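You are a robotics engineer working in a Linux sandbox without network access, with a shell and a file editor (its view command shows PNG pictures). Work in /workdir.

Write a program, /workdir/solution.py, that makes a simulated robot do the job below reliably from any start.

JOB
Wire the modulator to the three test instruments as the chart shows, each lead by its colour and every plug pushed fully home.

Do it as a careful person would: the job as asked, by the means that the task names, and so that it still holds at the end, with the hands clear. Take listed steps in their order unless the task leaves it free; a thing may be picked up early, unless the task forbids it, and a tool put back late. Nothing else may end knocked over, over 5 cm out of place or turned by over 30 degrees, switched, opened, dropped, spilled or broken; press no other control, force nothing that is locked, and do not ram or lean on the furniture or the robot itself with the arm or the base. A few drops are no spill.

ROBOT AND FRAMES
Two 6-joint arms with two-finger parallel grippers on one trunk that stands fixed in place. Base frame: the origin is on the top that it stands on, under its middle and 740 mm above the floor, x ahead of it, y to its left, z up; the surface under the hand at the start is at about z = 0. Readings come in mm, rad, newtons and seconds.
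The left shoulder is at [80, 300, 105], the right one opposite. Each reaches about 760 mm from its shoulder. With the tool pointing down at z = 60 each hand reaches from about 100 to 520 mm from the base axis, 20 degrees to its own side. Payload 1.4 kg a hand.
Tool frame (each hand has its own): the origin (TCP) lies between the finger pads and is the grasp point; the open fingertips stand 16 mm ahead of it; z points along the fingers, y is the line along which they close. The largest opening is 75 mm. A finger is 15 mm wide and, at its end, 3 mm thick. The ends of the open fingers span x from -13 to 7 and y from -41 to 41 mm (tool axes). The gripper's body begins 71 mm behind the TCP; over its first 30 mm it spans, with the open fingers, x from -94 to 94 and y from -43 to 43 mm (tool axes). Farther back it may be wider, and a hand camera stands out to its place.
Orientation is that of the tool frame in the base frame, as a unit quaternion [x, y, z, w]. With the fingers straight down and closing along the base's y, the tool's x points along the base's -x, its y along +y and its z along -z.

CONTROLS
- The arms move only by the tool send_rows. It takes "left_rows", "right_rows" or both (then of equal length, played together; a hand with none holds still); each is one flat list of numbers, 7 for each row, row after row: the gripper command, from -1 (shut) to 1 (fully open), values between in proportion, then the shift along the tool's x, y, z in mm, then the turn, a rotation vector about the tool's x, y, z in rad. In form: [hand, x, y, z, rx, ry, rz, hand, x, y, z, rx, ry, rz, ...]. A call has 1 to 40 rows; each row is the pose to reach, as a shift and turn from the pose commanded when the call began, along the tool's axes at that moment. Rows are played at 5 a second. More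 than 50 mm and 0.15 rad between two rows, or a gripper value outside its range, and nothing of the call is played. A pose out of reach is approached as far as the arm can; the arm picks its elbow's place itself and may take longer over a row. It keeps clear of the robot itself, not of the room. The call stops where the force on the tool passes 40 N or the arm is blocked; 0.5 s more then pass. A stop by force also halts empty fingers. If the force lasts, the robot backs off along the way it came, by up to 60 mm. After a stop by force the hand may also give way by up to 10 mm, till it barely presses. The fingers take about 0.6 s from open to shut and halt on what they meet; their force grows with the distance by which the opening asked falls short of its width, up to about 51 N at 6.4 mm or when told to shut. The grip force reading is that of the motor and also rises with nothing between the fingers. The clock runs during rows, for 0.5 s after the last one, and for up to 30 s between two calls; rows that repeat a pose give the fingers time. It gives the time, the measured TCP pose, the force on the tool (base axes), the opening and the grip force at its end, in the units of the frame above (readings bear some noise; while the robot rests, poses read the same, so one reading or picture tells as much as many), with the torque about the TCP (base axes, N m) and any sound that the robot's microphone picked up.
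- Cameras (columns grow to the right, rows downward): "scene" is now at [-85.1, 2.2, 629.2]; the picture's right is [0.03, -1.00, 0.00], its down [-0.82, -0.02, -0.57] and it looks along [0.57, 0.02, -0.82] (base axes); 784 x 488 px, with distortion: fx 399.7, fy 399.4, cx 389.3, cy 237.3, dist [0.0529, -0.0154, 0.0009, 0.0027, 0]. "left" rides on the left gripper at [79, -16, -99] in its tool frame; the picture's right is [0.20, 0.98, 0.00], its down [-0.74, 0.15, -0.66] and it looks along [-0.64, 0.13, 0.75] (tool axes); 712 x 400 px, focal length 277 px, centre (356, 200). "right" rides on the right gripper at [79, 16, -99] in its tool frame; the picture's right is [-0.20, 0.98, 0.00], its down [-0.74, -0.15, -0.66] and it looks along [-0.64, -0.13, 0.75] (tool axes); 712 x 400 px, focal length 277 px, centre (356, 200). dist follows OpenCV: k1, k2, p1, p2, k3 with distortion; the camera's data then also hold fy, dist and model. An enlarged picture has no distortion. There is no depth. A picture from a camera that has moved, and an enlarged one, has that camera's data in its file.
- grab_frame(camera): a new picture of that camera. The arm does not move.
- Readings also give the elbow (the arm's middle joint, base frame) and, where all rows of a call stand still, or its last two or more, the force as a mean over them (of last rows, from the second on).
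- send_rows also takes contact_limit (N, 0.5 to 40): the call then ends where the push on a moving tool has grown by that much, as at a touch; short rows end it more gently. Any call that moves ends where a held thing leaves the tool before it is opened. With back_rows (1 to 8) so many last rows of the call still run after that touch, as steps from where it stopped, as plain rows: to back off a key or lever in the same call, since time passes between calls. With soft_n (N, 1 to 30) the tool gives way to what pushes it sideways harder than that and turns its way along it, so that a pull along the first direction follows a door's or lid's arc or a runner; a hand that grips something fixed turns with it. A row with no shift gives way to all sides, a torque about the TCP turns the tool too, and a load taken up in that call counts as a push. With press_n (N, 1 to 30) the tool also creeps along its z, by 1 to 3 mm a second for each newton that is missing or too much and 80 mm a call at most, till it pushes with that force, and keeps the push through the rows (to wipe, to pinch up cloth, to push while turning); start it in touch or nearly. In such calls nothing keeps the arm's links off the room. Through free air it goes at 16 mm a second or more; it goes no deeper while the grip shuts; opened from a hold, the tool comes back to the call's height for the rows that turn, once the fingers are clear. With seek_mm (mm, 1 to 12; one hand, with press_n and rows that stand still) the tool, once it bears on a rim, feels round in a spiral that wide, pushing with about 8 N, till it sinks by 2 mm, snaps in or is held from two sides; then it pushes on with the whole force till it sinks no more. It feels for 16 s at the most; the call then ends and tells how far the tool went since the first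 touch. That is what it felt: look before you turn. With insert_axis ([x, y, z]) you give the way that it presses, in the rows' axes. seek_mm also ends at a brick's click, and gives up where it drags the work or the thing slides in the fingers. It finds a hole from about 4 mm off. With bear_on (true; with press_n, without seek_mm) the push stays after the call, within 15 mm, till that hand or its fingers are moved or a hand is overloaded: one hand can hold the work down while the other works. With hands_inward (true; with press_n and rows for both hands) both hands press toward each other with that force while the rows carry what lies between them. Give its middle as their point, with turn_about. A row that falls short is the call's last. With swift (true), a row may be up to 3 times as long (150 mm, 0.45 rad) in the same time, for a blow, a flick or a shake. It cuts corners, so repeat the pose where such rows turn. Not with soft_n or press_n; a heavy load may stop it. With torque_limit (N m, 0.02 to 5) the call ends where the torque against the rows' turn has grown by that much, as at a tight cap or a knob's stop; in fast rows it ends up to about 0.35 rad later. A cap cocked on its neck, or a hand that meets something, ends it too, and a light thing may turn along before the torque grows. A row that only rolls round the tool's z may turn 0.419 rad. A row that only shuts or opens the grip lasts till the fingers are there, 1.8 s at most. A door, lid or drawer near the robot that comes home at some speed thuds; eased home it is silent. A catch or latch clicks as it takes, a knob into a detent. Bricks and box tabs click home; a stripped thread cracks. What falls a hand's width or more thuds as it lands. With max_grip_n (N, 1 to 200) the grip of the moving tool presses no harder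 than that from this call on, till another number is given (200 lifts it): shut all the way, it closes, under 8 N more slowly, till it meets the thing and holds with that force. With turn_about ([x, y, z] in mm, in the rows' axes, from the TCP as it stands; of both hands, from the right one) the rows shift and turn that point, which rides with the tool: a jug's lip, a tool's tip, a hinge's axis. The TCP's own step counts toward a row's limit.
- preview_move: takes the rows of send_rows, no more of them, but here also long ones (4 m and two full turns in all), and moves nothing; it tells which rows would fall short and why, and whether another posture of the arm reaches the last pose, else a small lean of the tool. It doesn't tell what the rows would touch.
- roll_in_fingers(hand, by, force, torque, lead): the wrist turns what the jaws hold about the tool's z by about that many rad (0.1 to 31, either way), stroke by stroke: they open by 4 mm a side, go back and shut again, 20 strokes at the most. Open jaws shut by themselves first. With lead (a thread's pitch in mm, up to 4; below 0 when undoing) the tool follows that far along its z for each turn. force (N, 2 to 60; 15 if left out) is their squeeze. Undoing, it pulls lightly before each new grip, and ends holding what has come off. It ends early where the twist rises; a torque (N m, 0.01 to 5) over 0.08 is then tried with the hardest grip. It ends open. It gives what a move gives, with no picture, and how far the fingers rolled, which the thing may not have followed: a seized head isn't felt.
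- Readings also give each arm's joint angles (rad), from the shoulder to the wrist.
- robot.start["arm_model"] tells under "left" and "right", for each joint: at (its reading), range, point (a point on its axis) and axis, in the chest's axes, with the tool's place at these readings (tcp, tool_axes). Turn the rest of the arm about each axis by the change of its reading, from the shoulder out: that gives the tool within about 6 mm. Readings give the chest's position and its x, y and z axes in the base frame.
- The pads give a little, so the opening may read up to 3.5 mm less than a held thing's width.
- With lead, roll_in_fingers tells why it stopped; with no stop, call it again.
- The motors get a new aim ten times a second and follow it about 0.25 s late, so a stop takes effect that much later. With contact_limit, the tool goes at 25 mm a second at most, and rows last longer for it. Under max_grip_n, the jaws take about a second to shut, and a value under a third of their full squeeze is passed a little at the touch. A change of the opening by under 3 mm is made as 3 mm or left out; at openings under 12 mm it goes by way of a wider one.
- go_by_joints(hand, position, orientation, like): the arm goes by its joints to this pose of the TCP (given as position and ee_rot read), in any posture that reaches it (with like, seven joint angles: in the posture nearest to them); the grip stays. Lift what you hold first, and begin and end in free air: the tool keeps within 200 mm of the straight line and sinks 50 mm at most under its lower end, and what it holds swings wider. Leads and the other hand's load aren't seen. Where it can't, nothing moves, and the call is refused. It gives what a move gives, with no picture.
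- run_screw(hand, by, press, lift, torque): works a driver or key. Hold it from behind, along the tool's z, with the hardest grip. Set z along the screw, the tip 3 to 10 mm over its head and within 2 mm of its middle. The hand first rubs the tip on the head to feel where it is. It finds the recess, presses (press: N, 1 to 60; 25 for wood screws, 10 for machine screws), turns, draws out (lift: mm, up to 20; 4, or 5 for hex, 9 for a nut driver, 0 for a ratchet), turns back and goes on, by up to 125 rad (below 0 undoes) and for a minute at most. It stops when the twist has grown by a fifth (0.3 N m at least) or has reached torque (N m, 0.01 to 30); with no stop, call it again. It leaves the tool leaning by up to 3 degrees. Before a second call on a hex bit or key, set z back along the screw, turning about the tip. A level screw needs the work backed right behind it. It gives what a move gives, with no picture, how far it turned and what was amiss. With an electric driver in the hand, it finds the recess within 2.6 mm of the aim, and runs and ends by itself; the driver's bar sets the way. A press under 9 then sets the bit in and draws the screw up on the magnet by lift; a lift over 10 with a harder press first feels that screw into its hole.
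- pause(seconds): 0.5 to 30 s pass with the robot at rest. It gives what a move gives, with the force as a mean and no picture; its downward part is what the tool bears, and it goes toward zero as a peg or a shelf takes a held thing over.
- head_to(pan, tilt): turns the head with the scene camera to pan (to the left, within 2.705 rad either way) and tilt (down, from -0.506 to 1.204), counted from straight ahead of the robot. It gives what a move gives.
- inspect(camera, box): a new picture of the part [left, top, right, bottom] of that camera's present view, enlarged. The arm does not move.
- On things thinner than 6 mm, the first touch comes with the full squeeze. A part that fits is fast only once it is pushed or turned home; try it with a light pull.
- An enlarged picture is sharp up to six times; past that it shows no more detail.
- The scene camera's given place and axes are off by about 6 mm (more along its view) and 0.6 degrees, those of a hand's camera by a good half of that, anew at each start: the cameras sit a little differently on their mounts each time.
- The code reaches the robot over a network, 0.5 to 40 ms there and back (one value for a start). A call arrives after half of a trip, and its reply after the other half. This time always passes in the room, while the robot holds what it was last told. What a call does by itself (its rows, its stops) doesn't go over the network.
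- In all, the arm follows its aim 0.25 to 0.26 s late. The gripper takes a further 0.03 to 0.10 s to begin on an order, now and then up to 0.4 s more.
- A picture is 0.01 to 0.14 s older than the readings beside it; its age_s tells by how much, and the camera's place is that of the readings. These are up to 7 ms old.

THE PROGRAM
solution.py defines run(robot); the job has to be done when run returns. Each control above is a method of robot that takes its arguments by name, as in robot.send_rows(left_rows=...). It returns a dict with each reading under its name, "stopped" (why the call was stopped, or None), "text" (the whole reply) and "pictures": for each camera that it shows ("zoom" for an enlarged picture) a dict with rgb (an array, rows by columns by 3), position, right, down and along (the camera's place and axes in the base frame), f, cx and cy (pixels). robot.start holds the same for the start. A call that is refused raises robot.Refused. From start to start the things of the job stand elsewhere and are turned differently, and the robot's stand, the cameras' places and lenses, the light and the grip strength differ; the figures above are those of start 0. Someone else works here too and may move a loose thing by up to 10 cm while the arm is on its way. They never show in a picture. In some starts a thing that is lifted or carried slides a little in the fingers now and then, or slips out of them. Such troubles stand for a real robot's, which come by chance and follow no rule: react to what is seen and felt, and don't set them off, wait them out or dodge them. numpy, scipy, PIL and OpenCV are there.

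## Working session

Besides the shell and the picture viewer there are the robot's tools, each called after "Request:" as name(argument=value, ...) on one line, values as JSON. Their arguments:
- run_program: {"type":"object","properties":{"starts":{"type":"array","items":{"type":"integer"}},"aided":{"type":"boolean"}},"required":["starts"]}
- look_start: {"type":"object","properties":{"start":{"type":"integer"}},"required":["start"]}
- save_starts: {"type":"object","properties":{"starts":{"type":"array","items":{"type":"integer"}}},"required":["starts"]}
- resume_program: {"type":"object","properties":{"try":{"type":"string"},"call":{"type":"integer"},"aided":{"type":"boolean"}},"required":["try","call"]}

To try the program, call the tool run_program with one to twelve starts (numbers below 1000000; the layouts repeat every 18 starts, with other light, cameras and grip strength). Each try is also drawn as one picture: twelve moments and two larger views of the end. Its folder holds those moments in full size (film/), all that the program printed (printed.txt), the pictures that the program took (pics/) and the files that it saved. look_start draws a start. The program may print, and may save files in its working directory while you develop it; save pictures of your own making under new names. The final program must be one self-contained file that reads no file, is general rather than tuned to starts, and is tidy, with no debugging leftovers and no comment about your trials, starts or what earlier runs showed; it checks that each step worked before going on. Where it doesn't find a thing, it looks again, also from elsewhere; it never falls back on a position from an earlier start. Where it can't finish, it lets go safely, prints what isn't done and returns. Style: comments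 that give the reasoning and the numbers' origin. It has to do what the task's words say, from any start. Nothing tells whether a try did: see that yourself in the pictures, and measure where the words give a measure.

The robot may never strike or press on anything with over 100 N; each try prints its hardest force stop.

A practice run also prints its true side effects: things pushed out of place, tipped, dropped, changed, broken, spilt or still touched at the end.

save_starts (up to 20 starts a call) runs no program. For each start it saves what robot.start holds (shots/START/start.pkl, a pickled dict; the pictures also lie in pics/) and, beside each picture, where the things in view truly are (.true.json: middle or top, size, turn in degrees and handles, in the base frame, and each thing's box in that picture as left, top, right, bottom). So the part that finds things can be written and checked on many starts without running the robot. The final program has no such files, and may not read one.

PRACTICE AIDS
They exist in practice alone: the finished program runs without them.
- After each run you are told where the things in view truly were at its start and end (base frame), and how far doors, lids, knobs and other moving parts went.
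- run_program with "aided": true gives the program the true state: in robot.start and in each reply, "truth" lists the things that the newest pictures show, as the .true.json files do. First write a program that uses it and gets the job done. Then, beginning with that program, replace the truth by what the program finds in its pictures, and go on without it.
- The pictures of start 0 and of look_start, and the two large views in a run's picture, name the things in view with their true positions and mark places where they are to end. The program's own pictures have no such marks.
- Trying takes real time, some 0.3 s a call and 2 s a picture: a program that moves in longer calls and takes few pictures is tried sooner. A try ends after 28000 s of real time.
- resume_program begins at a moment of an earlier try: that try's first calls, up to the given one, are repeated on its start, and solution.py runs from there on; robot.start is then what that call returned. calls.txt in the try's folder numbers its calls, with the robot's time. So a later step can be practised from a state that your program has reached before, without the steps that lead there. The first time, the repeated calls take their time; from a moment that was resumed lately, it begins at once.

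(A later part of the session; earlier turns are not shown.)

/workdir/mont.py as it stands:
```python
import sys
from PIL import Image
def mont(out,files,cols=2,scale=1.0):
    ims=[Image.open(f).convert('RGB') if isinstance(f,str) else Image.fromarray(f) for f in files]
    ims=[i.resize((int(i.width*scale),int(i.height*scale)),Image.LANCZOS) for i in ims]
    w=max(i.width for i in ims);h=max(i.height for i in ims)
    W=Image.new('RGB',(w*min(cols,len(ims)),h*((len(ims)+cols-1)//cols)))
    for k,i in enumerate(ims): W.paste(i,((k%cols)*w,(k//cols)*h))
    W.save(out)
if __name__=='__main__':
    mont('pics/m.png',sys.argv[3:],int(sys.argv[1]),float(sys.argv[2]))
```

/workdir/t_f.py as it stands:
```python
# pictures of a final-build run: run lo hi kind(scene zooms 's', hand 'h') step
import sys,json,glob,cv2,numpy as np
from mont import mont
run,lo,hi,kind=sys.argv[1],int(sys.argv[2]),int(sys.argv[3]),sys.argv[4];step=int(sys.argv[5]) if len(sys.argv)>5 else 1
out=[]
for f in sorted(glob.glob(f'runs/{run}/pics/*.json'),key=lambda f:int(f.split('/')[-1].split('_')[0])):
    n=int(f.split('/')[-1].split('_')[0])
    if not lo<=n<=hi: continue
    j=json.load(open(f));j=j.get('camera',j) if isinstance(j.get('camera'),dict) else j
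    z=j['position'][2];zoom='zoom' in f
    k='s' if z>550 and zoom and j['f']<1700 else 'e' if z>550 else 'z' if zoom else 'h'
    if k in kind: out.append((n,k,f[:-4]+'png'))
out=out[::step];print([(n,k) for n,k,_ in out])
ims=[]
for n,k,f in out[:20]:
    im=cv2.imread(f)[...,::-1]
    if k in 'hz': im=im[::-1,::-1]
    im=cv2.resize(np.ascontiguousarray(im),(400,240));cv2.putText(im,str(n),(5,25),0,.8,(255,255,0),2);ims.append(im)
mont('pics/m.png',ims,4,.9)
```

```bash
cd /workdir && cat src/e_survey.py src/e_insert.py
```

```text
# ---------------------------------------------------------------- colours and the chart

COLOURS = tuple(PIN_LENGTH)


def ramp(value, low, high):
    return np.clip((value - low) / (high - low), 0, 1)


def colour_shares(difference):
    """How much each pixel is of each lead's colour, from its log RGB less that of the green mat.

    Against the mat, (green, red less green, blue less green) measures about (0.5, 0.35, -1) on yellow,
    (0.55, 0.2, 0.1) on white, (-0.6, 1.1, 0) on red and (-0.6, 0.2, 0.1) on black. Shade changes the first alone,
    and glare takes up to half off the others. Overexposed, yellow fades to (0.15, 0.2, -0.05) and white to (0.1, 0.2, 0.1).
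    """
    red, green, blue = np.moveaxis(difference, -1, 0)
    reddish = ramp(red - green, 0.42, 0.62)
    faded = ramp(green - blue, -0.03, 0.05) * ramp(red - green, 0.04, 0.1) * ramp(red, 0.1, 0.2)
    yellow = np.maximum(ramp(green - blue, 0.17, 0.4), faded) * (1 - reddish)
    neutral = ramp(red + blue - 2 * green, 0.05, 0.15) * (1 - yellow - reddish)
    # A black plug's flanks mirror the mat, but are darker than any shadow on it.
    black = np.maximum(neutral * ramp(-green, 0.03, 0.25), ramp(-difference.max(-1), 0.5, 0.8))
    return {"yellow": yellow, "white": neutral * ramp(red + blue, 0.16, 0.44), "red": reddish, "black": black}


def against_mat(view):
    """A close picture's log RGB less the mat's, which makes up the greenest third of it."""
    image = np.log(blur(view.rgb, 1.5) + 10)
    pixels = image[::6, ::6].reshape(-1, 3)
    greenness = pixels[:, 1] - pixels[:, [0, 2]].max(1)
    return image - np.median(pixels[greenness >= np.quantile(greenness, 0.67)], 0)


def has_colour(view, C, colour):
    """Whether a plug at pose C in a hand's camera is of this colour; it may lie in the hand's shadow."""
    inside = pixels_at(against_mat(view), view.pixels(apply(C, grid(range(-26, -1, 4), (-4, 0, 4), (-4, 0, 4)))))
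    return max(colour_shares(inside + shade)[colour].mean() for shade in (0, 0.28)) > 0.35


def chart_plane(y, z):
    """Points of the row frame on the card that leans behind the instruments; a rough plane will do."""
    return np.stack([200 + 0.4 * (z - 133), y, z], -1)


def read_chart(view, row):
    """Each colour's two sockets, or None. The chart draws the ten sockets as grey discs, in their true order."""
    y, z = np.meshgrid(np.arange(300, -300, -0.5), np.arange(260, 60, -0.5))
    image = np.log(blur(view.sample(view.rgb, apply(row, chart_plane(y, z))), 1.0) + 10)
    grey = image.mean(2)
    # A disc is 13 mm wide and evenly grey, with lighter paper all round but for a line below it.
    core = cv2.getStructuringElement(cv2.MORPH_ELLIPSE, (15, 15))
    lightest, darkest = cv2.dilate(grey, core), cv2.erode(grey, core)
    around = np.min([np.roll(grey, (round(19 * np.sin(a)), round(19 * np.cos(a))), (0, 1))
                     for a in np.radians(range(-30, 211, 20))], 0)
    score = blur(around - 2 * lightest + darkest, 1.5)
    v, u = np.nonzero((score == cv2.dilate(score, np.ones((21, 21)))) & (score > 0.04))
    lines = [np.abs(v - v0 - slope * (u - u0)) < 6 for u0, v0 in zip(u, v) for slope in np.arange(-0.1, 0.1, 0.005)]
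    on_line = max(lines, key=np.sum, default=[])
    if np.sum(on_line) != len(SOCKET_Y):
        return None
    wiring = {colour: () for colour in COLOURS}
    for k, (u0, v0) in enumerate(sorted(zip(u[on_line], v[on_line]))):
        across = image[v0 + 18:v0 + 26, u0 - 18:u0 + 19].mean(0)
        across = across - (across[0] + across[-1]) / 2
        red, green, blue = across[16:21].mean(0)
        # The white line is hardly lighter than the paper, but it has a dark border as all lines do.
        if np.ptp(across[:, 1]) > 0.15:
            wiring["yellow" if green - blue > 0.4 else "red" if red - green > 0.4 else "black" if green < -0.6 else "white"] += (k,)
    return wiring if all(len(sockets) == 2 for sockets in wiring.values()) else None


# ---------------------------------------------------------------- the mat from above

AREA = np.array([(-420, -515), (-8, 430)])    # row frame: from the arms' bases to the fronts, and past both ends
# Places in a plug's frame by which it is known.
IN_BODY = grid(np.arange(-25, -2, 4.4), (0,), (-3, 3))
ON_RELIEF = grid((-32, -35, -38), (0,), (0,))
ON_CORD = grid((-42, -46, -50), (0,), (-2,))
ON_PIN = grid((5, 7, 9), (0,), (0,))
AHEAD = np.r_[grid((16, 20, 24), (-3, 3), (0,)), grid((3, 6), (-7, 7), (0,))]
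FLANK = np.r_[grid(np.arange(-26, 0, 5), (10,), (0,)), grid((-38, -42), (8,), (0,))]
CORD_LENGTH = 400.0     # between the plugs' sleeves
STEP = 5.0


def on_mat(places, z):
    """Points from places written as x + iy."""
    return np.stack([places.real, places.imag, np.full(places.shape, z)], -1)


def towed(chain, goals):
    """Where the joints of a chain on the mat end up when its first one is drawn straight to each of the goals."""
    chains = np.tile(chain, (len(goals), 1))
    for head in np.linspace(chain[0], goals, 16)[1:]:
        chains[:, 0] = head
        for k, length in enumerate(np.abs(np.diff(chain))):
            link = chains[:, k + 1] - chains[:, k]
            chains[:, k + 1] = chains[:, k] + link * np.minimum(1, length / (np.abs(link) + 1e-9))
    return chains


class Survey:
    """The mat at the plugs' height, 1 mm to a pixel, from pictures that were all taken from one place."""

    def __init__(self, row, views, spheres):
        """spheres: middles and radii that cover the robot, which hides what lies behind it."""
        self.row, self.eye = row, apply(inv(row), views[0].T[:3, 3])
        x, y = np.meshgrid(*map(np.arange, *AREA), indexing="ij")
        P = apply(row, np.stack([x, y, np.full(x.shape, BODY_HALF)], -1))
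        rgb, self.seen = np.zeros(P.shape, np.float32), np.zeros(x.shape, bool)
        for view in views:
            inside = view.inside(view.project(P), 2)
            rgb[inside] = view.sample(view.rgb, P)[inside]
            self.seen |= inside
        for x0, x1, y0, y1, _ in BESIDE:
            self.seen &= ~((x > x0) & (x < x1) & (y > y0) & (y < y1))
        rays = unit(P - views[0].T[:3, 3])
        for middle, radius in spheres:
            towards = middle - views[0].T[:3, 3]
            self.seen &= rays @ towards < np.sqrt(max(towards @ towards - radius ** 2, 0))
        image = np.log(blur(rgb, 0.8) + 10)
        image[~self.seen] = np.median(image[self.seen], 0) if self.seen.any() else 0
        # Light and shade vary over the mat, so each place is compared with the green round it.
        rough = image - cv2.resize(median_filter(image[8::16, 8::16], (11, 11, 1)), image.shape[1::-1])
        green = self.seen & (np.ptp(rough, axis=2) < 0.09)
        weight = cv2.erode(green.astype(np.float32), np.ones((7, 7))) * np.exp(3 * np.minimum(rough[..., 1], 0))
        mat = (blur(image * weight[..., None], 14) + 1e-3 * (image - rough)) / (blur(weight, 14)[..., None] + 1e-3)
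        self.shares = {colour: share * self.seen for colour, share in colour_shares(image - mat).items()}
        # Glare may bleach the top of a yellow plug (under 400 square mm) to white, but leaves it a yellow rim.
        _, labels, stats, _ = cv2.connectedComponentsWithStats((self.shares["yellow"] < 0.25).astype(np.uint8), connectivity=4)
        bleached = self.shares["white"] * ((labels == 0) | (stats[labels, cv2.CC_STAT_AREA] < 400))
        self.shares["yellow"] += bleached
        self.shares["white"] -= bleached
        # The rim of red on green looks black, and so do the steel plates under the arms.
        plates = (np.abs(P[..., 0] - 60) < 50) & (np.abs(np.abs(P[..., 1]) - 300) < 115)
        self.shares["black"] *= ~plates * (1 - ramp(cv2.dilate(self.shares["red"], np.ones((5, 5))), 0, 0.5))
        self.grey = cv2.dilate(self.shares["white"] + self.shares["black"], np.ones((3, 3)))
        # How far each place is from what is hidden, and from that or any lead.
        self.open, self.room = (cv2.distanceTransform(free.astype(np.uint8), cv2.DIST_L2, 3)
                                for free in (self.seen, self.seen & (sum(self.shares.values()) < 0.5)))

    def apparent(self, Q):
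        """Where points of the row frame appear from the camera."""
        return self.eye[:2] + (Q[..., :2] - self.eye[:2]) * (self.eye[2] - BODY_HALF) / (self.eye[2] - Q[..., 2:])

    def at(self, image, Q):
        return map_coordinates(image, np.moveaxis(self.apparent(Q) - AREA[0], -1, 0), order=1, output=float)

    def under(self, image, P, points):
        return self.at(image, apply(inv(self.row) @ P, points))

    def likeness(self, share, middles, yaw):
        """How well a plug with this heading fits at each of these middles: about 1 for a clear one."""
        def mean(points, image=share):
            return self.at(image, middles[:, None] + apply(flat_pose(0, 0, 0, yaw) @ inv(MIDDLE), points)).mean(1)

        # Seen aslant, the body also covers some mat on either side of it.
        slant = (middles[0] - self.eye)[:2] @ (-np.sin(yaw), np.cos(yaw)) / self.eye[2]
        flank = FLANK + (0, 5 * abs(slant), 0)
        body = np.min([mean(IN_BODY + (0, y, 0)) for y in (-4.5, 0, 4.5)], 0)
        cord = np.max([mean(ON_CORD + (0, y, 0)) for y in (-4, -2, 0, 2, 4)], 0)
        return (body - 0.7 * np.maximum(mean(flank), mean(flank * (1, -1, 1))) - 0.4 * mean(AHEAD)
                + 0.3 * (mean(ON_RELIEF) - 1) + 0.2 * (cord - 1) + 0.2 * (mean(ON_PIN, self.grey) - 1))

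    def plugs(self, colour):
        """How clear each of this colour's plugs is and its pose, the clearest first."""
        share = self.shares[colour]
        thick = blur(share, 4)      # a cord reaches 0.5 in this, a body over 0.8; larger things stay full in a wider blur
        peaks = np.argwhere((thick == cv2.dilate(thick, np.ones((11, 11)))) & (thick > 0.55) & (blur(share, 9) < 0.95))
        found = []
        if colour == "black":       # a part of an arm may stand out of its cover
            share = np.maximum(share, ~self.seen)
        for peak in peaks:
            middles = grid(*(v + np.arange(-6, 7, 2) for v in peak + AREA[0]), (BODY_HALF,))
            yaws = np.radians(np.arange(0, 360, 7.5))
            scores = np.array([self.likeness(share, middles, yaw) for yaw in yaws])
            # Poses that fit nearly as well as the best are averaged.
            weights = np.maximum(scores - scores.max() + 0.1, 0)
            middle = np.average(middles, 0, weights.sum(0))
            yaw = np.angle(weights.sum(1) @ np.exp(1j * yaws))
            found.append((scores.max(), self.row @ flat_pose(*middle, yaw) @ inv(MIDDLE)))
        plugs = []
        for score, P in sorted(found, key=lambda f: -f[0]):
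            if score > 0.2 and all(gap(P @ MIDDLE, Q @ MIDDLE)[0] > 14 for _, Q in plugs):
                plugs.append((score, P))
        return plugs

    def others(self, colour):
        return sum(share for other, share in self.shares.items() if other != colour)

    def crowding(self, colour, P, x):
        """The share that other leads take up of the place for fingers at x along this plug."""
        return self.under(self.others(colour), P, grid(x + np.arange(-12, 13, 2), range(-16, 17, 2), (0,))).mean()

    def trace(self, colour, P):
        """Follow the cord from a plug at P, under other cords too: places (row frame, x + iy) STEP apart."""
        own = blur(self.shares[colour], 1.2)
        either = np.maximum(own, 0.4 * blur(sum(self.shares.values()), 1.2))
        start, behind = self.apparent(apply(inv(self.row) @ P, [(-40, 0, 0), (-41, 0, 0)])) @ (1, 1j)
        places, way, blind = [start], behind - start, 0
        bends = np.radians(np.arange(-40, 41, 4))
        while len(places) < CORD_LENGTH / STEP and blind < 14:
            ways = way / abs(way) * np.exp(1j * bends)
            ahead = self.at(either, on_mat(places[-1] + ways[:, None] * np.arange(3, 16, 1.5), BODY_HALF))
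            way = ways[np.argmax(ahead.mean(1) - 0.15 * bends ** 2)]
            places.append(places[-1] + STEP * way)
            blind = blind + 1 if self.at(own, on_mat(np.array(places[-1:]), BODY_HALF)) < 0.3 else 0
        return np.array(places[:len(places) - blind])

    def lying_over(self, colour, cord):
        """Where other leads lie over a traced cord or its plug: for each, the distances from the plug's sleeve."""
        if len(cord) < 5:
            return {}
        along = STEP * np.arange(-6, len(cord))
        cord = np.r_[cord[0] + (cord[0] - cord[1]) * np.arange(6, 0, -1), cord]
        offsets = np.arange(-2, 3)[:, None] + (-1.5j, 0, 1.5j)
        points = on_mat(cord[:, None, None] + np.gradient(cord)[:, None, None] / STEP * offsets, BODY_HALF)
        hidden = self.at(self.shares[colour], points).max(2) < 0.4
        over = {other: along[(hidden & (self.at(share, points[:, :, 1]) > 0.6)).any(1)] for other, share in self.shares.items()}
        return {other: at for other, at in over.items() if len(at)}


# ---------------------------------------------------------------- one plug into one socket

MAX_PUSH = 31.0         # N: the firmest plugs need 30, and one more step stays under the robot's stop at 40
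SEATING_PUSH = 16.0     # after the snap the plug slides under 12 N; the rest allows for the joints' friction
FORCE_STEP = 4.0


class Insertion:
    """One try. S is the socket's pose, held the plug's in the tool frame, and sight finds the tool's true pose."""

    def __init__(self, hand, S, held, pin, sight):
        self.hand, self.S, self.pin, self.sight = hand, S, pin, sight
        self.tip = held @ pose((pin, 0, 0))
        self.sag = inv(hand.tool()) @ hand.command

    def place(self):
        """The pin's tip in the socket's frame."""
        return (inv(self.S) @ self.hand.tool() @ self.tip)[:3, 3]

    def aim(self, depth, y=0.0, z=0.0):
        return self.S @ pose((depth, y, z)) @ inv(self.tip)

    def steer(self, depth, gain):
        self.hand.nudge(self.aim(depth), gain)
        self.sight(self.hand)
        return self.place()

    def enter(self):
        """Bring the pin to the hole and on until it bears, steering by the camera."""
        self.sight(self.hand)
        for depth in (-9, -6, -5, -5, -5):
            now = self.steer(depth, 0.85)
            if depth > -7 and np.hypot(*now[1:]) < 0.8:
                break
        self.sag = inv(self.hand.tool()) @ self.hand.command
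        # The arm is so soft that a command 5 mm beyond a touch presses with only 2 or 3 N.
        behind, retreats = 0.0, 0
        for _ in range(22):
            # The joints slip in jerks. The hole's mouth centres a pin to 0.5 mm; one that bears farther out is on the rim.
            if now[0] < 2 and retreats < 5 and np.hypot(*now[1:]) > (0.9 if behind > 2 else 1.8):
                now, behind, retreats = self.steer(min(now[0], -3) - behind, 0.85), 0.0, retreats + 1
            elif behind > 4.5:
                break
            else:
                before, now = now, self.steer(now[0] + 4, 0.75)
                behind = max(0.0, behind + 3 - (now[0] - before[0]))

    def push(self, force=MAX_PUSH):
        """Push straight, harder step by step; returns whether the plug snapped home."""
        hand, along = self.hand, self.S[:3, 0]
        snaps, line = hand.snaps, self.place()
        before = line[0]
        for _ in range(14):
            now = self.place()
            # A pin beside the hole skids over the front; one that has gone on is held by the hole.
            skids = np.hypot(*(now - line)[1:]) > (4.5 if now[0] - line[0] < 4 else 9)
            if hand.snaps > snaps or skids or -hand.reading("contact_force") @ along > force:
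                break
            try:
                hand.nudge(self.aim(2 * now[0] - before, *line[1:]), 0.7, hand.wind_up(FORCE_STEP * along, self.S[:3, 3]))
            except Setback:
                break
            before = now[0]
        return hand.snaps > snaps

    def relax(self, depth):
        """Take the strain out of the arm, which would otherwise jump when the fingers open."""
        self.hand.follow([self.aim(depth) @ self.sag], step=12)

    def seat(self):
        """The snap comes up to 2 mm before the plug is fully home."""
        self.push(SEATING_PUSH)
        self.relax(self.pin)

    def comes_away(self):
        """Try the plug with a light pull."""
        start = self.place()[0]
        for _ in range(3):
            self.hand.nudge(self.aim(start - 4), 0.7, self.hand.wind_up(-0.75 * FORCE_STEP * self.S[:3, 0], self.S[:3, 3]))
            if self.place()[0] < start - 6:
                return True
        return False

    def drive_home(self):
        """Whether the plug is home. If it is not, the pin is clear of the front again."""
        for _ in range(3):
            if self.push():
                break
            depth = np.clip(self.place()[0] - 4, 0, self.pin)   # the hand gives by about 4 mm under the push
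            self.relax(depth)
            if self.comes_away():
                self.relax(-18)
                return False
            # No snap, yet the socket holds it: it is pushed again, and what three full pushes don't move is home.
            self.relax(depth)
        self.seat()
        return True
```

```bash
cd /workdir && python3 t_f.py 037_start236 0 800 s 1; cp pics/m.png pics/m1.png; python3 t_f.py 037_start236 360 800 s 1; cp pics/m.png pics/m2.png
```

```text
[(6, 's'), (46, 's'), (47, 's'), (74, 's'), (75, 's'), (100, 's'), (101, 's'), (157, 's'), (158, 's'), (195, 's'), (196, 's'), (272, 's'), (273, 's'), (323, 's'), (324, 's'), (367, 's'), (368, 's'), (414, 's'), (415, 's'), (542, 's'), (543, 's'), (588, 's'), (589, 's'), (631, 's'), (632, 's')]
[(367, 's'), (368, 's'), (414, 's'), (415, 's'), (542, 's'), (543, 's'), (588, 's'), (589, 's'), (631, 's'), (632, 's')]
```

View /workdir/pics/m1.png

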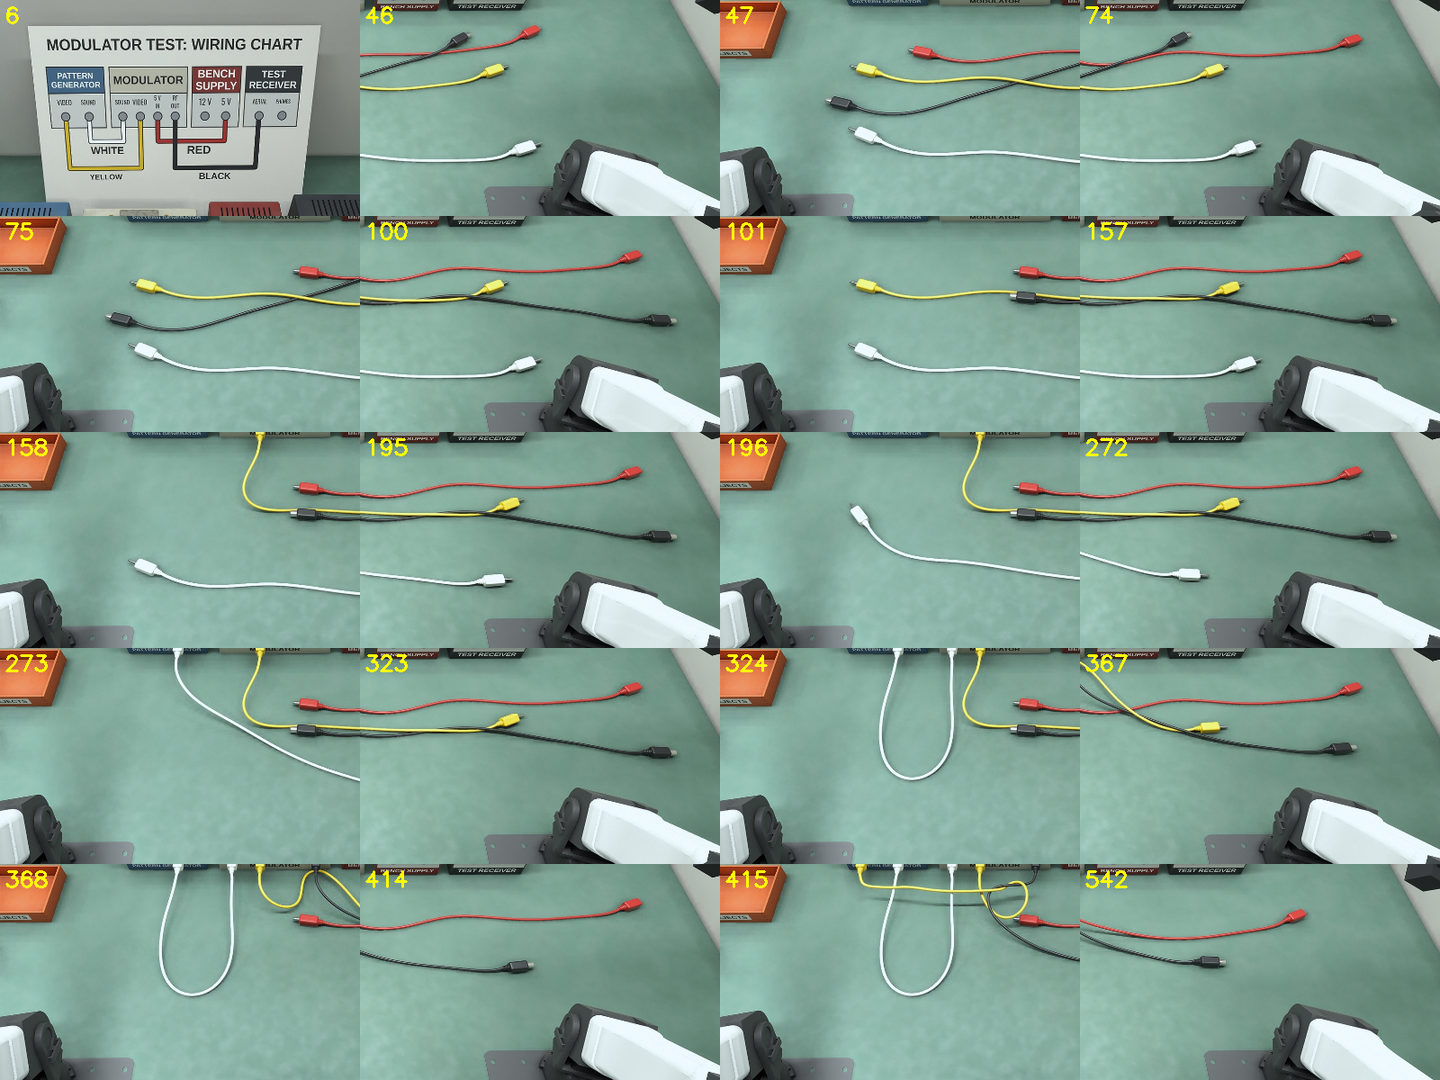

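```bash
cd /workdir && cat t_plan.py; cat src/x_dev.py; cat build.sh; cat ed.py; cat mv.sh; cat brief.sh; cat src/z_run.py
```

```text
# offline planning test on a logged survey
import sys,time
exec(open('t_lib.py').read())
class Fake:
    class Refused(Exception): pass
    def __init__(s,start): s.start=start
    def preview_move(s,**k): return {'text':'ok'}
def job_at(run,n):
    i=int(run.split('start')[1])%18
    job=Job(Fake(pickle.load(open(f'shots/{i}/start.pkl','rb'))))
    T=[l for l in log(run) if l['tag']=='tile'];g=min({l['group'] for l in T},key=lambda g:abs(g-n));T=[l for l in T if l['group']==g]
    job.row=T[0]['row'];job.plugged=dict(T[0]['plugged']);job.wiring=dict(yellow=(0,3),white=(1,2),red=(4,7),black=(5,8))
    for k in sum(job.wiring.values(),()): job.serves[k]=[h for h in job.hands if job.can_serve(h,k)]
    return job,Survey(job.row,[V(l) for l in T],T[0]['spheres'])
if __name__=='__main__':
  for a in sys.argv[1:]:
    run,ns=a.split(':')
    for n in ns.split(','):
        job,sv=job_at(run,int(n));t=time.time();m=job.best_move(sv)
        print(run,n,round(time.time()-t,1),m and (m.plug.colour,show(m.plug.pose@MIDDLE),m.hand.name,m.socket,m.spot is not None and (show(m.spot@MIDDLE),show(m.grasp))))

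def wrap(owner,name,after=None,before=None):
    get=(lambda:owner[name]) if isinstance(owner,dict) else (lambda:getattr(owner,name))
    f=get()
    def g(*a,**k):
        if before: before(*a,**k)
        r=f(*a,**k)
        if after: after(r,*a,**k)
        return r
    if isinstance(owner,dict): owner[name]=g
    else: setattr(owner,name,g)
import time
D={}
def keep(tag,view,**kw):
    LOG.append(dict(tag=tag,png=cv2.imencode('.png',view.rgb.astype(np.uint8))[1],f=view.f,centre=view.centre,T=view.T,dist=view.dist,n=D['robot'].n,**kw))
def tell(h,tag=''):
    extra=[l[:90] for l in h.readings['text'].split('\n') if not l.startswith(('left_','right_','chest','head','t:','left joints','right joints','stops so'))]
    I=D.get('ins')
    print('    ',tag,show(inv(I.S)@h.tool()@I.tip) if I else show(h.tool()),'F',h.reading('contact_force'),'#',D['robot'].n,*extra)
def a_fit(r,view,guesses,prior,sigma,reach,outline_at=None):
    keep('held' if outline_at else 'find',view,C=r[0][0],fits=r,prior=prior,share=r[0][1],name=D.get('colour'),mount=D['hand'].mount)
    print('  ','held' if outline_at else 'find',show(inv(prior)@r[0][0]),round(r[0][1],2),'#',D['robot'].n)
wrap(globals(),'fit_plug',a_fit)
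wrap(globals(),'fit_mount',lambda r,v,m,w:(print('mount',r[0][:3,3],round(r[1],2)),keep('mount',v,mount=m)))
wrap(globals(),'read_chart',lambda r,v,row:(print('chart',r,show(row)),keep('chart',v,row=row)))
def b_make(s,move):
    D.update(hand=move.hand,colour=move.plug.colour,ins=None)
    print('== move'+'CORD'*move.by_cord+'TOW'*(move.draws and not move.by_cord),move.plug.colour,round(move.plug.clarity,2),move.hand.name,show(move.plug.pose@MIDDLE),'->',move.socket if move.spot is None else show(move.spot@MIDDLE)+' grasp '+show(move.grasp),'#',D['robot'].n,'t',s.readings['t'])
    if len(s.failures)>=D['cap']: raise Setback('dev cap')
wrap(Job,'make',before=b_make)
wrap(Job,'pick',lambda r,s,move:print('   picked',show(inv(move.plug.pose@MIDDLE)@r@MIDDLE),move.hand.reading('grip_width'),move.hand.reading('contact_force')))
wrap(Job,'measure_held',lambda r,s,hand:print('   measured',*((show(GRASP@r),True) if r is not None else ('NONE',))))
wrap(Insertion,'drive_home',lambda r,s:(tell(s.hand,f'INSERTED {r}'),D.update(ins=None)))
wrap(Insertion,'__init__',lambda r,s,*a:D.update(ins=s))
wrap(Job,'sight',lambda r,s,hand:tell(hand,'sight' if r else 'SIGHT FAILED'))
wrap(Job,'prepare',lambda r,s:print('serves',{k:''.join(h.name[0] for h in v) for k,v in s.serves.items()},[np.r_[np.degrees(h.offsets[:6]),h.offsets[6:]] for h in s.hands],'t',s.readings['t']))
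wrap(Insertion,'push',lambda r,s,*a:tell(s.hand,f'pushed {r}'))
wrap(Insertion,'comes_away',lambda r,s:tell(s.hand,f'comes away {r}'))
wrap(Hand,'wind_up',before=lambda h,*a:tell(h,'push') if D.get('ins') else None)
wrap(Hand,'touch_down',lambda r,h,T:tell(h,'touched'))
wrap(Hand,'grip',before=lambda h,o,*a:tell(h,'open') if o>0 else None)
def a_survey(r,s,row,views,spheres):
    for v in views: keep('tile',v,row=row,spheres=spheres,group=D['robot'].n,plugged=dict(D['job'].plugged),q=[h.joints() for h in D['job'].hands])
wrap(Survey,'__init__',a_survey)
wrap(Job,'loose_plugs',lambda r,s,sv:print('loose',*[f"{p.colour[0]}{(p.pose@MIDDLE)[:2,3].round()}/{np.degrees(heading(p.pose)):.0f}/{p.clarity:.2f}" for p in r],'#',D['robot'].n))
wrap(Job,'best_move',lambda r,s,sv:print('  cpu',round(time.process_time()-D['t0'],1),'#',D['robot'].n),lambda s,sv:D.update(t0=time.process_time()))
def a_seat(r,view,row,k):
    D.setdefault('seats',[]).append(f"{k}:{r if r is None else round(r,1)}")
    if r is None or abs(r)>.8 or len(D['job'].plugged)==8: keep('seat',view,row=row,k=k,stage=str(D['job'].readings['t']),out=r)
wrap(globals(),'standing_out',a_seat)
wrap(Job,'check_seats',lambda r,s:print('seats',*D.pop('seats',[])))
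def run(robot):
    import sys;out=sys.stdout;sys.stdout=open('out.txt','w',1)
    robot=D['robot']=Proxy(robot);job=D['job']=Job(robot);D['cap']=8
    try:
        try: job.work()
        except (Setback,robot.Refused) as e: print('Stopping',e);job.let_go()
        job.report()
    except Exception:
        import traceback;open('crash.txt','w').write(traceback.format_exc());print('CRASH')
    finally: print('END plugged',job.plugged,'t',job.readings['t']);dump();sys.stdout=out;print(len(job.plugged),len(job.failures))
#!/bin/bash
cat src/[a-g]_*.py src/x_devtools.py src/$1.py > solution.py
def sub(f,a,b):
    s=open(f).read(); assert s.count(a)==1,(f,a,s.count(a)); open(f,'w').write(s.replace(a,b))
def cut(f,a,b,new):
    s=open(f).read(); assert s.count(a)==1,(f,a,s.count(a)); i=s.index(a); j=s.index(b,i+1); open(f,'w').write(s[:i]+new+s[j:])
J='src/f_job.py'
#!/bin/bash
# one line per run: the moves
for r in "$@"; do echo -n "$r: "; grep "^== move\|^The .*: \|^Parking\|^Stopping\|INSERTED False\|SIGHT FAILED\|^While" runs/$r/out.txt | python3 -c "
import sys,re
o=[]
for l in sys.stdin:
    if l.startswith('=='):
        v=[float(x) for x in re.findall(r'-?\d+\.?\d*',l)];w=l.split()
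        s=w[1][4:5]+w[2][0]+w[4][0].upper()+f'({v[1]:.0f},{v[2]:.0f},{v[6]:.0f})'
        s+=str(int(v[7])) if re.search(r'-> \d #',l) else f'>({v[7]:.0f},{v[8]:.0f},{v[12]:.0f})'
        o.append(s+'#'+re.search(r'# (\d+)',l)[1])
    else: o.append('!'+' '.join(l.split())[:60 if l[0]!=' ' else 14]+'!')
print(*o)"; done
#!/bin/bash
# short log of a run: moves, failures, odd measures
for r in "$@"; do echo "##### $r"; grep -v "^     \(sight\|push \|open\|INSERTED True\|pushed True\)\|^mount\|^seats\|^chart\|^serves\|lead is in\|^END\|^  cpu [0-2]\.\|   held" runs/$r/out.txt | python3 -c "
import sys,re
last=''
for l in sys.stdin:
    l=re.sub(r' +',' ',l.strip()).replace('[ ','[').replace('. ',' ').replace('.]',']').replace(' ]',']')
    if l.startswith('find'):
        if float(l.split(']')[2].split()[0])>.6: continue
    if l.startswith('measured') and l.endswith('True'):
        v=[abs(float(x)) for x in re.findall(r'-?\d+\.?\d*',l)]
        if max(v[:3])<4.5 and max(v[3:])<5: continue
    if l.startswith('picked'):
        v=[abs(float(x)) for x in re.findall(r'-?\d+\.?\d*',l)]
        if max(v[:3])<12 and 12.4<v[6]<13.3 and max(v[7:])<8: continue
    if l.startswith('loose'):
        it=l.split('#')[0];items=re.findall(r'\w\[.*?\]/\S+',it)
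        def key(i): 
            v=[float(x) for x in re.findall(r'-?\d+\.?\d*',i)];return i[0],v
        old=[key(i) for i in last] if last else []
        new=[i for i in items if not any(o[0]==i[0] and max(abs(a-b) for a,b in zip(o[1][:3],key(i)[1][:3]))<6 for o in old)]
        last=items
        if not new: continue
        l=f'loose({len(items)}) '+' '.join(new)+' #'+l.split('#')[1]
    l=re.sub(r'\[0 0 (-?[\d.]+)\]',r'\1°',l);l=l.replace(' 7]',']').replace('== move','==')
    print(l[:170])
"; done


def run(robot):
    job = Job(robot)
    try:
        job.work()
    except (Setback, robot.Refused) as trouble:
        print(f"Stopping: {trouble}")
        job.let_go()
    job.report()
```

```bash
cd /workdir && cat src/d_arm.py
```

```text
# ---------------------------------------------------------------- the arms

JOINTS = [0, 1, 3, 4, 5, 6]     # the readings list seven joints, of which the third never moves
JOINT_STIFFNESS = np.array([260, 220, 220, 15.6, 13.6, 10])     # N m/rad, from pressing on a fixed thing
FULL_OPENING = 75.0
TRAVEL_HEIGHT = 130.0           # of the TCP: the tallest case, the fingertips ahead of it and a margin


class Setback(Exception):
    """A step did not work; the hand withdraws and the job is planned afresh."""


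def attempt(move, goal):
    """A move to a place to look from. There are other such places, so a setback is only told."""
    try:
        move(goal)
    except Setback as setback:
        print(f"On the way to a look: {setback}")


class Chain:
    """An arm's kinematics, from the robot's own description."""

    def __init__(self, model, chest):
        self.at = np.array(model["at"])[JOINTS]
        self.low, self.high = np.array(model["range"])[JOINTS].T
        self.points = apply(chest, np.array(model["point"])[JOINTS])
        self.axes = unit(np.array(model["axis"])[JOINTS]) @ chest[:3, :3].T
        self.tool = chest @ pose(model["tcp"], Rotation.from_matrix(np.array(model["tool_axes"]).T).as_matrix())

    def forward(self, q):
        """The tool's pose, and each joint's place and axis."""
        R, t, points, axes = np.eye(3), np.zeros(3), [], []
        for axis, point, angle in zip(self.axes, self.points, q - self.at):
            points.append(R @ point + t)
            axes.append(R @ axis)
            r = turn(axis * angle)
            R, t = R @ r, t + R @ (point - r @ point)
        return pose(t, R) @ self.tool, np.array(points), np.array(axes)

    def solve(self, T, q=None):
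        """Joint angles for a pose, or None where it is out of reach."""
        q = self.at if q is None else q
        for _ in range(40):
            now, points, axes = self.forward(q)
            error = np.r_[(T[:3, 3] - now[:3, 3]) / 200, cv2.Rodrigues(T[:3, :3] @ now[:3, :3].T)[0].ravel()]
            if np.abs(error).max() < 1e-3:
                return q
            J = np.r_[np.cross(axes, now[:3, 3] - points).T / 200, axes.T]
            step = J.T @ np.linalg.solve(J @ J.T + 1e-3 * np.eye(6), error)
            q = np.clip(q + step / max(1, np.abs(step).max() / 0.3), self.low, self.high)
        return None

    def slack(self, q):
        """How far the joints are from their stops."""
        return -1.0 if q is None else min((q - self.low).min(), (self.high - q).min())

    def wound_up(self, q, force, point):
        """The angles to command so that the soft joints stay at q and press with this force at this point."""
        _, points, axes = self.forward(q)
        return q + np.cross(axes, point - points) @ force / 1000 / JOINT_STIFFNESS


def hand_points(opening):
    """Points on the fingers (measured from pictures), the gripper's body (as given) and the wrist; tool frame."""
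    plate = [(x, z) for z in np.arange(FINGER_END, -55, -8)
             for x in np.linspace(FINGER_REAR, np.interp(z, (-50, -31, 16), (-94, -53, -7)), 6)]
    fingers = [(x, side * (opening / 2 + finger_thickness(z)), z) for x, z in plate for side in (1, -1)]
    return np.r_[fingers, grid(np.linspace(-94, 94, 9), (-43, 0, 43), (-71, -101)), grid((-90, 5), (-50, 50), (-170, -280))]


class Hand:
    """One arm with its camera. Poses given to it and told by it are true ones, unless called read."""

    def __init__(self, robot, name, readings):
        self.robot, self.name, self.readings = robot, name, readings
        self.side = 1 if name == "left" else -1
        self.other = None
        start = robot.start
        chest = pose(start["chest position"], Rotation.from_matrix(np.array(start["chest axes"]).T).as_matrix())
        self.chain = Chain(start["arm_model"][name], chest)
        self.lens = View(start["pictures"][name])
        self.mount = inv(self.read()) @ self.lens.T
        self.command = self.read()
        self.opening = FULL_OPENING
        self.limits = {}                    # for send_rows
        self.snaps = 0
        self.sightings = []
        self.offsets = np.zeros(9)          # six joints' zero errors and a shift of the whole arm
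        self.rest = np.zeros(3), np.eye(4)  # where it was last sighted, and what the offsets left unexplained there

    # ------------------------------------------------------------ where it is

    def reading(self, key):
        return np.array(self.readings[f"{self.name}_{key}"], float)

    def read(self):
        return pose(self.reading("position"), Rotation.from_quat(self.reading("ee_rot")).as_matrix())

    def joints(self):
        return self.reading("joint angles")[JOINTS]

    def error(self, q):
        """The true tool pose in the frame of the read one, at these read angles."""
        read = self.chain.forward(q)[0]
        true = shifted(self.chain.forward(q + self.offsets[:6])[0], self.offsets[6:])
        place, rest = self.rest
        return inv(read) @ true @ between(np.eye(4), rest, np.exp(-np.sum((read[:3, 3] - place) ** 2) / 150 ** 2))

    def tool(self):
        return self.read() @ self.error(self.joints())

    def as_read(self, T):
        """What the readings will say when the tool is truly at T."""
        q = self.chain.solve(T)
        return T @ inv(self.error(self.joints() if q is None else q - self.offsets[:6]))

    def slack(self, *poses):
        """How far the joints keep from their stops at these poses; -1 if one is out of reach."""
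        q, least = None, np.inf
        for T in poses:
            q = self.chain.solve(shifted(T, -self.offsets[6:]), q)
            if q is None:
                return -1.0
            least = min(least, self.chain.slack(q - self.offsets[:6]))
        return least

    def sighted(self, true):
        """Learn from a true pose that the camera found: joint errors for everywhere, the rest for near here."""
        q, here = self.joints(), self.chain.forward(self.joints())[0][:3, 3]
        self.rest = here, np.eye(4)
        if all(np.linalg.norm(here - place) > 30 for place, _, _ in self.sightings[-1:]):
            now, (_, points, axes) = self.tool(), self.chain.forward(q + self.offsets[:6])
            # Least squares, with sightings good to 2 mm and 0.01 rad and errors of some 0.02 rad and 8 mm.
            A = np.block([[np.cross(axes, now[:3, 3] - points).T / 2, np.eye(3) / 2], [axes.T / 0.01, np.zeros((3, 3))]])
            miss = np.r_[(true[:3, 3] - now[:3, 3]) / 2, rotvec(true[:3, :3] @ now[:3, :3].T) / 0.01]
            self.sightings.append((here, A.T @ A, A.T @ (miss + A @ self.offsets)))
            _, normal, right = (sum(part) for part in zip(*self.sightings))
            self.offsets = np.linalg.solve(normal + np.diag([0.02 ** -2] * 6 + [8 ** -2] * 3), right)
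        self.rest = here, inv(self.tool()) @ true

    def spheres(self, camera):
        """Middles and radii of balls that cover the arm, with or without its camera."""
        T, points = self.tool(), hand_points(self.opening)[:162:3]
        base, shoulder, elbow, wrist = self.chain.forward(self.joints() + self.offsets[:6])[1][:4] + self.offsets[6:]
        line = [base * (1, 1, 0), shoulder, elbow, wrist, apply(T, (-40, 0, -100))]
        return ([(p, 52) for a, b in zip(line, line[1:]) for p in np.linspace(a, b, 6)]
                + [(p, 10 if z > -20 else 22) for p, z in zip(apply(T, points), points[:, 2])]
                + [(p, 36) for p in apply(T, np.linspace((0, 0, -110), self.mount[:3, 3] + (10, 0, -10), 4))] * camera)

    # ------------------------------------------------------------ moving

    def rows(self, poses):
        steps = [inv(self.command) @ T for T in poses]
        grip = 2 * self.opening / FULL_OPENING - 1
        return {f"{self.name}_rows": [float(v) for D in steps for v in (grip, *D[:3, 3], *rotvec(D[:3, :3]))]}

    def send(self, poses):
        """Play read poses as rows."""
        for first in range(0, len(poses), 40):
            part = poses[first:first + 40]
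            try:
                reply = self.robot.send_rows(**self.rows(part), **self.limits)
            except self.robot.Refused as refusal:
                raise Setback(f"move refused: {refusal}")
            self.readings.update(reply)
            self.snaps += "snap" in reply["text"]
            self.command = part[-1]
            # A row that falls short ends the call too, but is told in the text alone.
            if reply["stopped"] or "out of reach" in reply["text"]:
                # The robot then commands the measured pose, after a stop that of both hands.
                self.readings.update(self.robot.pause(seconds=0.5))
                for hand in (self, self.other) if reply["stopped"] else (self,):
                    hand.command = hand.read()
                raise Setback(reply["stopped"] or "out of reach")

    def follow(self, poses, step=30.0):
        """Go through read poses in straight lines, easing in and out."""
        poses = [self.command] + list(poses)
        lengths = [max(d / step, a / min(0.004 * step, 0.13), 1e-6) for d, a in map(gap, poses, poses[1:])]
        marks = np.r_[0, np.cumsum(lengths)]
        count = int(np.ceil(marks[-1] + min(1.5, marks[-1] / 2)))
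        speed = np.minimum(1, (0.5 + np.minimum(np.arange(count), np.arange(count)[::-1])) / 1.5)
        rows = []
        for s in np.cumsum(speed) / speed.sum() * marks[-1]:
            k = min(np.searchsorted(marks, s, "right"), len(lengths)) - 1
            rows.append(between(poses[k], poses[k + 1], (s - marks[k]) / lengths[k]))
        self.send(rows + [poses[-1]])

    def go(self, *poses, step=30.0):
        self.follow([self.as_read(T) for T in poses], step)

    def route(self, start, goal, height=TRAVEL_HEIGHT):
        """Up to this height, across, and down. Across goes by the joints, so that it stays in reach."""
        ends = []
        for T in (start, goal):
            # At the end of its reach the arm has to draw in to rise; near a joint's stop it may rise only in part.
            up, inward = np.array([0, 0, max(0, height - T[2, 3])]), unit((self.chain.points[0] - T[:3, 3]) * (1, 1, 0))
            raised = (shifted(T, d) for d in [up + far * inward for far in (0, 30, 60)] + [up * part for part in (0.75, 0.5, 0.25, 0)])
            ends.append(next((q for q in map(self.chain.solve, raised) if q is not None), self.joints()))
        across = [self.chain.forward(q)[0] for q in np.linspace(*ends, 13)]
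        floors = np.linspace(min(across[0][2, 3], height), min(across[-1][2, 3], height), 13)
        return [shifted(T, (0, 0, max(0, floor - T[2, 3]))) for T, floor in zip(across, floors)] + [goal]

    def travel(self, goal, height=TRAVEL_HEIGHT, step=40.0):
        goal = self.as_read(goal)
        self.follow(self.route(self.command, goal, height), step)
        # Sag explains 22 mm. A hooked cord holds the soft arm back by more than that with hardly any force.
        distance, angle = gap(self.read(), goal)
        if distance > 25 or angle > 0.12:
            raise Setback("the arm does not get to its place")

    def swing_to(self, goal):
        """Go by the joints to a pose high up. This does not build on the command reckoned so far, and so renews it."""
        self.follow([shifted(self.command, (0, 0, max(0, TRAVEL_HEIGHT - self.tool()[2, 3])))])
        goal = self.as_read(goal)
        like = np.insert(self.chain.solve(goal), 2, 0)
        self.readings.update(self.robot.go_by_joints(hand=self.name, position=goal[:3, 3].tolist(), like=like.tolist(),
                                                     orientation=Rotation.from_matrix(goal[:3, :3]).as_quat().tolist()))
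        self.command = self.read() if self.readings["stopped"] else goal

    def reaches(self, *poses):
        """Whether the arm can travel to the first pose and go on to the others without meeting the robot."""
        poses = [self.as_read(T) for T in poses]
        try:
            reply = self.robot.preview_move(**self.rows(self.route(self.command, poses[0]) + poses[1:]))
        except self.robot.Refused:
            return False
        return "short" not in reply["text"]

    def nudge(self, T, gain=1.0, extra=np.eye(4)):
        """Add what is missing to the command, so that sag and friction are made up for."""
        now = self.tool()
        self.follow([self.command @ inv(now) @ between(now, T, gain) @ extra], step=15)

    def touch_down(self, T):
        """Lower the fingers over T until they rest on the mat: the soft arm then no longer follows."""
        behind, force = 0.0, self.reading("contact_force")[2]
        for _ in range(8):
            z = self.tool()[2, 3]
            self.nudge(pose((*T[:2, 3], z - 3), T[:3, :3]))
            behind = max(0.0, behind + 2.5 - (z - self.tool()[2, 3]))
            push = self.reading("contact_force")[2] - force
            if behind > 3.5 or push > 12:
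                # Shutting fingers add up to 20 N, so the push is eased first; it grows by about 4 N a millimetre.
                self.follow([shifted(self.command, (0, 0, max(0, push - 10) / 4))])
                return

    def wind_up(self, force, point):
        """The change of command that presses with this much more force at a point."""
        q = self.joints()
        return inv(self.chain.forward(q)[0]) @ self.chain.forward(self.chain.wound_up(q, force, point))[0]

    def grip(self, opening):
        self.opening = opening
        try:
            self.send([self.command] * 4)
        except Setback:
            # A stop halts the fingers too, and takes the strain off them.
            self.send([self.command] * 4)

    def look(self, at=None, radius=30.0):
        """A picture; with at, one enlarged to this radius round that point."""
        camera = self.tool() @ self.mount
        if at is None:
            picture = self.robot.grab_frame(camera=self.name)["pictures"][self.name]
        else:
            Q = apply(inv(camera), at)
            half = radius * self.lens.f[0] / max(Q[2], 30)
            box = self.lens.box_round(self.lens.pixels(Q) + [[-half], [half]])
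            picture = self.robot.inspect(camera=self.name, box=box)["pictures"]["zoom"]
        view = View(picture)
        view.T = camera
        return view
```

View /workdir/pics/m2.png

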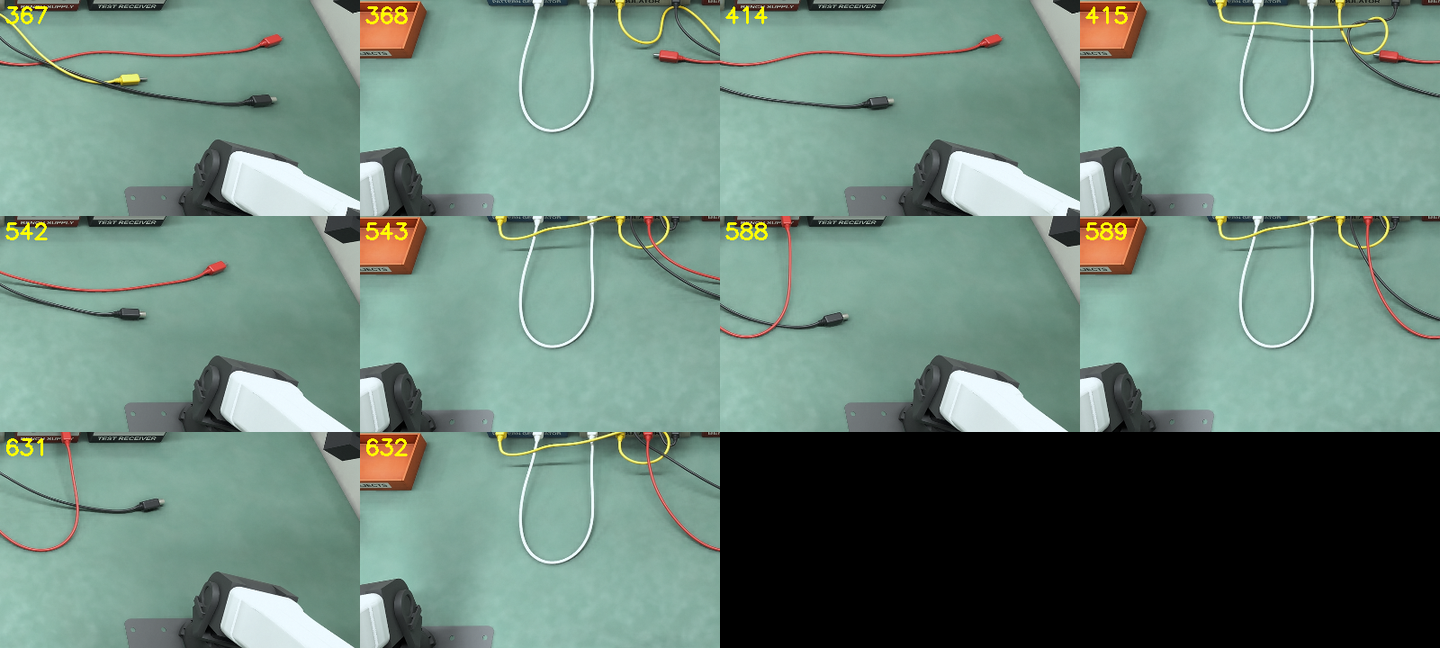

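```bash
cd /workdir && cat t_lib.py; sed -n 80,140p src/a_base.py; cat runs/037_start236/pics/323_zoom.json | head -50; head -5 runs/037_start236/calls.txt; sed -n 300,306p runs/037_start236/calls.txt | cut -c1-200
```

```text
exec(''.join(open(f).read() for f in sorted(__import__('glob').glob('src/[a-g]_*.py')))+open('src/x_devtools.py').read())
from mont import mont
def V(l):
    rgb=cv2.imdecode(l['png'],1) if 'png' in l else l['rgb']
    return View(dict(rgb=rgb,f=l['f'][0],fy=l['f'][1],cx=l['centre'][0],cy=l['centre'][1],position=l['T'][:3,3],right=l['T'][:3,0],down=l['T'][:3,1],along=l['T'][:3,2],dist=l['dist']))
def log(run): return pickle.load(open(f'runs/{run}/log.pkl','rb'))
def draw(v,C,outline=None,gamma=.75):
    im=(255*(v.rgb/255)**gamma).astype(np.uint8);P=(outline or plug_outline(C))[0]
    for u in v.pixels(apply(C,P))-.5: cv2.circle(im,tuple((u.clip(-999,2000)*16).astype(int)),12,(0,255,255),-1,cv2.LINE_AA,4)
    return im
def pic(l):
    v=V(l)
    if l['tag']=='find': return draw(v,l['C'])[::-1,::-1]
    if l['tag']=='held': return draw(v,l['C'],held_outline(l['C'],l['mount']))[::-1,::-1]
    return v.rgb.astype(np.uint8)

class View:
    """A picture with its lens. T is the camera's pose in the base frame, as far as it is known."""

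    def __init__(self, picture):
        self.rgb = np.asarray(picture["rgb"], np.float32)
        self.size = np.array(self.rgb.shape[1::-1])
        self.f = np.array([picture["f"], picture.get("fy", picture["f"])], float)
        self.centre = np.array([picture["cx"], picture["cy"]], float)
        self.dist = picture.get("dist")
        axes = np.stack([picture["right"], picture["down"], picture["along"]], 1)
        self.T = pose(picture["position"], Rotation.from_matrix(axes).as_matrix())

    def pixels(self, Q):
        """Pixels of points in the camera's frame; those behind the camera land far outside."""
        xy = np.clip(Q[..., :2] / np.maximum(Q[..., 2:], 1e-3), -3, 3)
        if self.dist is not None:
            k1, k2, p1, p2, k3 = self.dist
            x, y = xy[..., 0], xy[..., 1]
            r = np.minimum(x * x + y * y, 3.0)
            s = 1 + r * (k1 + r * (k2 + r * k3))
            xy = np.stack([x * s + 2 * p1 * x * y + p2 * (r + 2 * x * x),
                           y * s + p1 * (r + 2 * y * y) + 2 * p2 * x * y], -1)
        return xy * self.f + self.centre

    def project(self, P):
        return self.pixels(apply(inv(self.T), P))

    def inside(self, uv, margin=0):
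        return ((uv > margin) & (uv < self.size - margin)).all(-1)

    def box_round(self, uv):
        """The smallest part of the picture, of its own shape, that holds these pixels; sharp to six times."""
        low, high = np.clip(uv.min(0), 0, self.size), np.clip(uv.max(0), 0, self.size)
        half = max(((high - low) / self.size).max(), 1 / 6) * self.size / 2
        middle = np.clip((low + high) / 2, half, self.size - half)
        return [int(round(v)) for v in (*(middle - half), *(middle + half))]

    def sample(self, image, P):
        """The image at a grid of points in the base frame."""
        uv = (self.project(P) - 0.5).astype(np.float32)
        return cv2.remap(image, uv[..., 0], uv[..., 1], cv2.INTER_LINEAR)


def blur(image, sigma):
    return cv2.GaussianBlur(np.asarray(image, np.float32), (0, 0), sigma)


def edge_frame(view, C, outline):
    """Pixels and picture normals of an outline (points, tangents, bright sides) at pose C in the camera."""
    P, tangent, bright = outline
    uv = view.pixels(apply(C, P))
    d = view.pixels(apply(C, P + 0.1 * tangent)) - uv
    n = unit(np.stack([-d[:, 1], d[:, 0]], 1))
    return uv, n * np.sign(((view.pixels(apply(C, P + 0.1 * bright)) - uv) * n).sum(1))[:, None]


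def edge_strength(image, uv, n, s):
    """How steeply the image changes at distances s along each normal.

    In an image of one channel only a rise counts. In a colour image any change does, and neighbouring
{"position": [-83.9, -0.1, 630.7], "right": [-0.0016, -1.0, 0.0], "down": [-0.8127, 0.0013, -0.5827], "along": [0.5827, -0.0009, -0.8127], "f": 1026.8, "cx": -56.2, "cy": 70.3, "age_s": 0.017}1 3.0 s send_rows
2 5.9 s send_rows
3 7.0 s head_to
4 7.0 s grab_frame
5 9.3 s inspect
300 310.8 s send_rows
301 310.9 s preview_move
302 312.4 s send_rows
303 317.7 s send_rows
304 317.7 s inspect
305 321.3 s send_rows
306 321.3 s grab_frame
```

```bash
cd /workdir && python3 t_f.py 036_start216 40 500 s 1
```

```text
[(45, 's'), (46, 's'), (75, 's'), (76, 's'), (111, 's'), (112, 's'), (174, 's'), (175, 's'), (223, 's'), (224, 's'), (277, 's'), (278, 's'), (324, 's'), (325, 's'), (349, 's'), (350, 's'), (353, 's'), (354, 's'), (404, 's'), (405, 's'), (439, 's'), (440, 's')]
```

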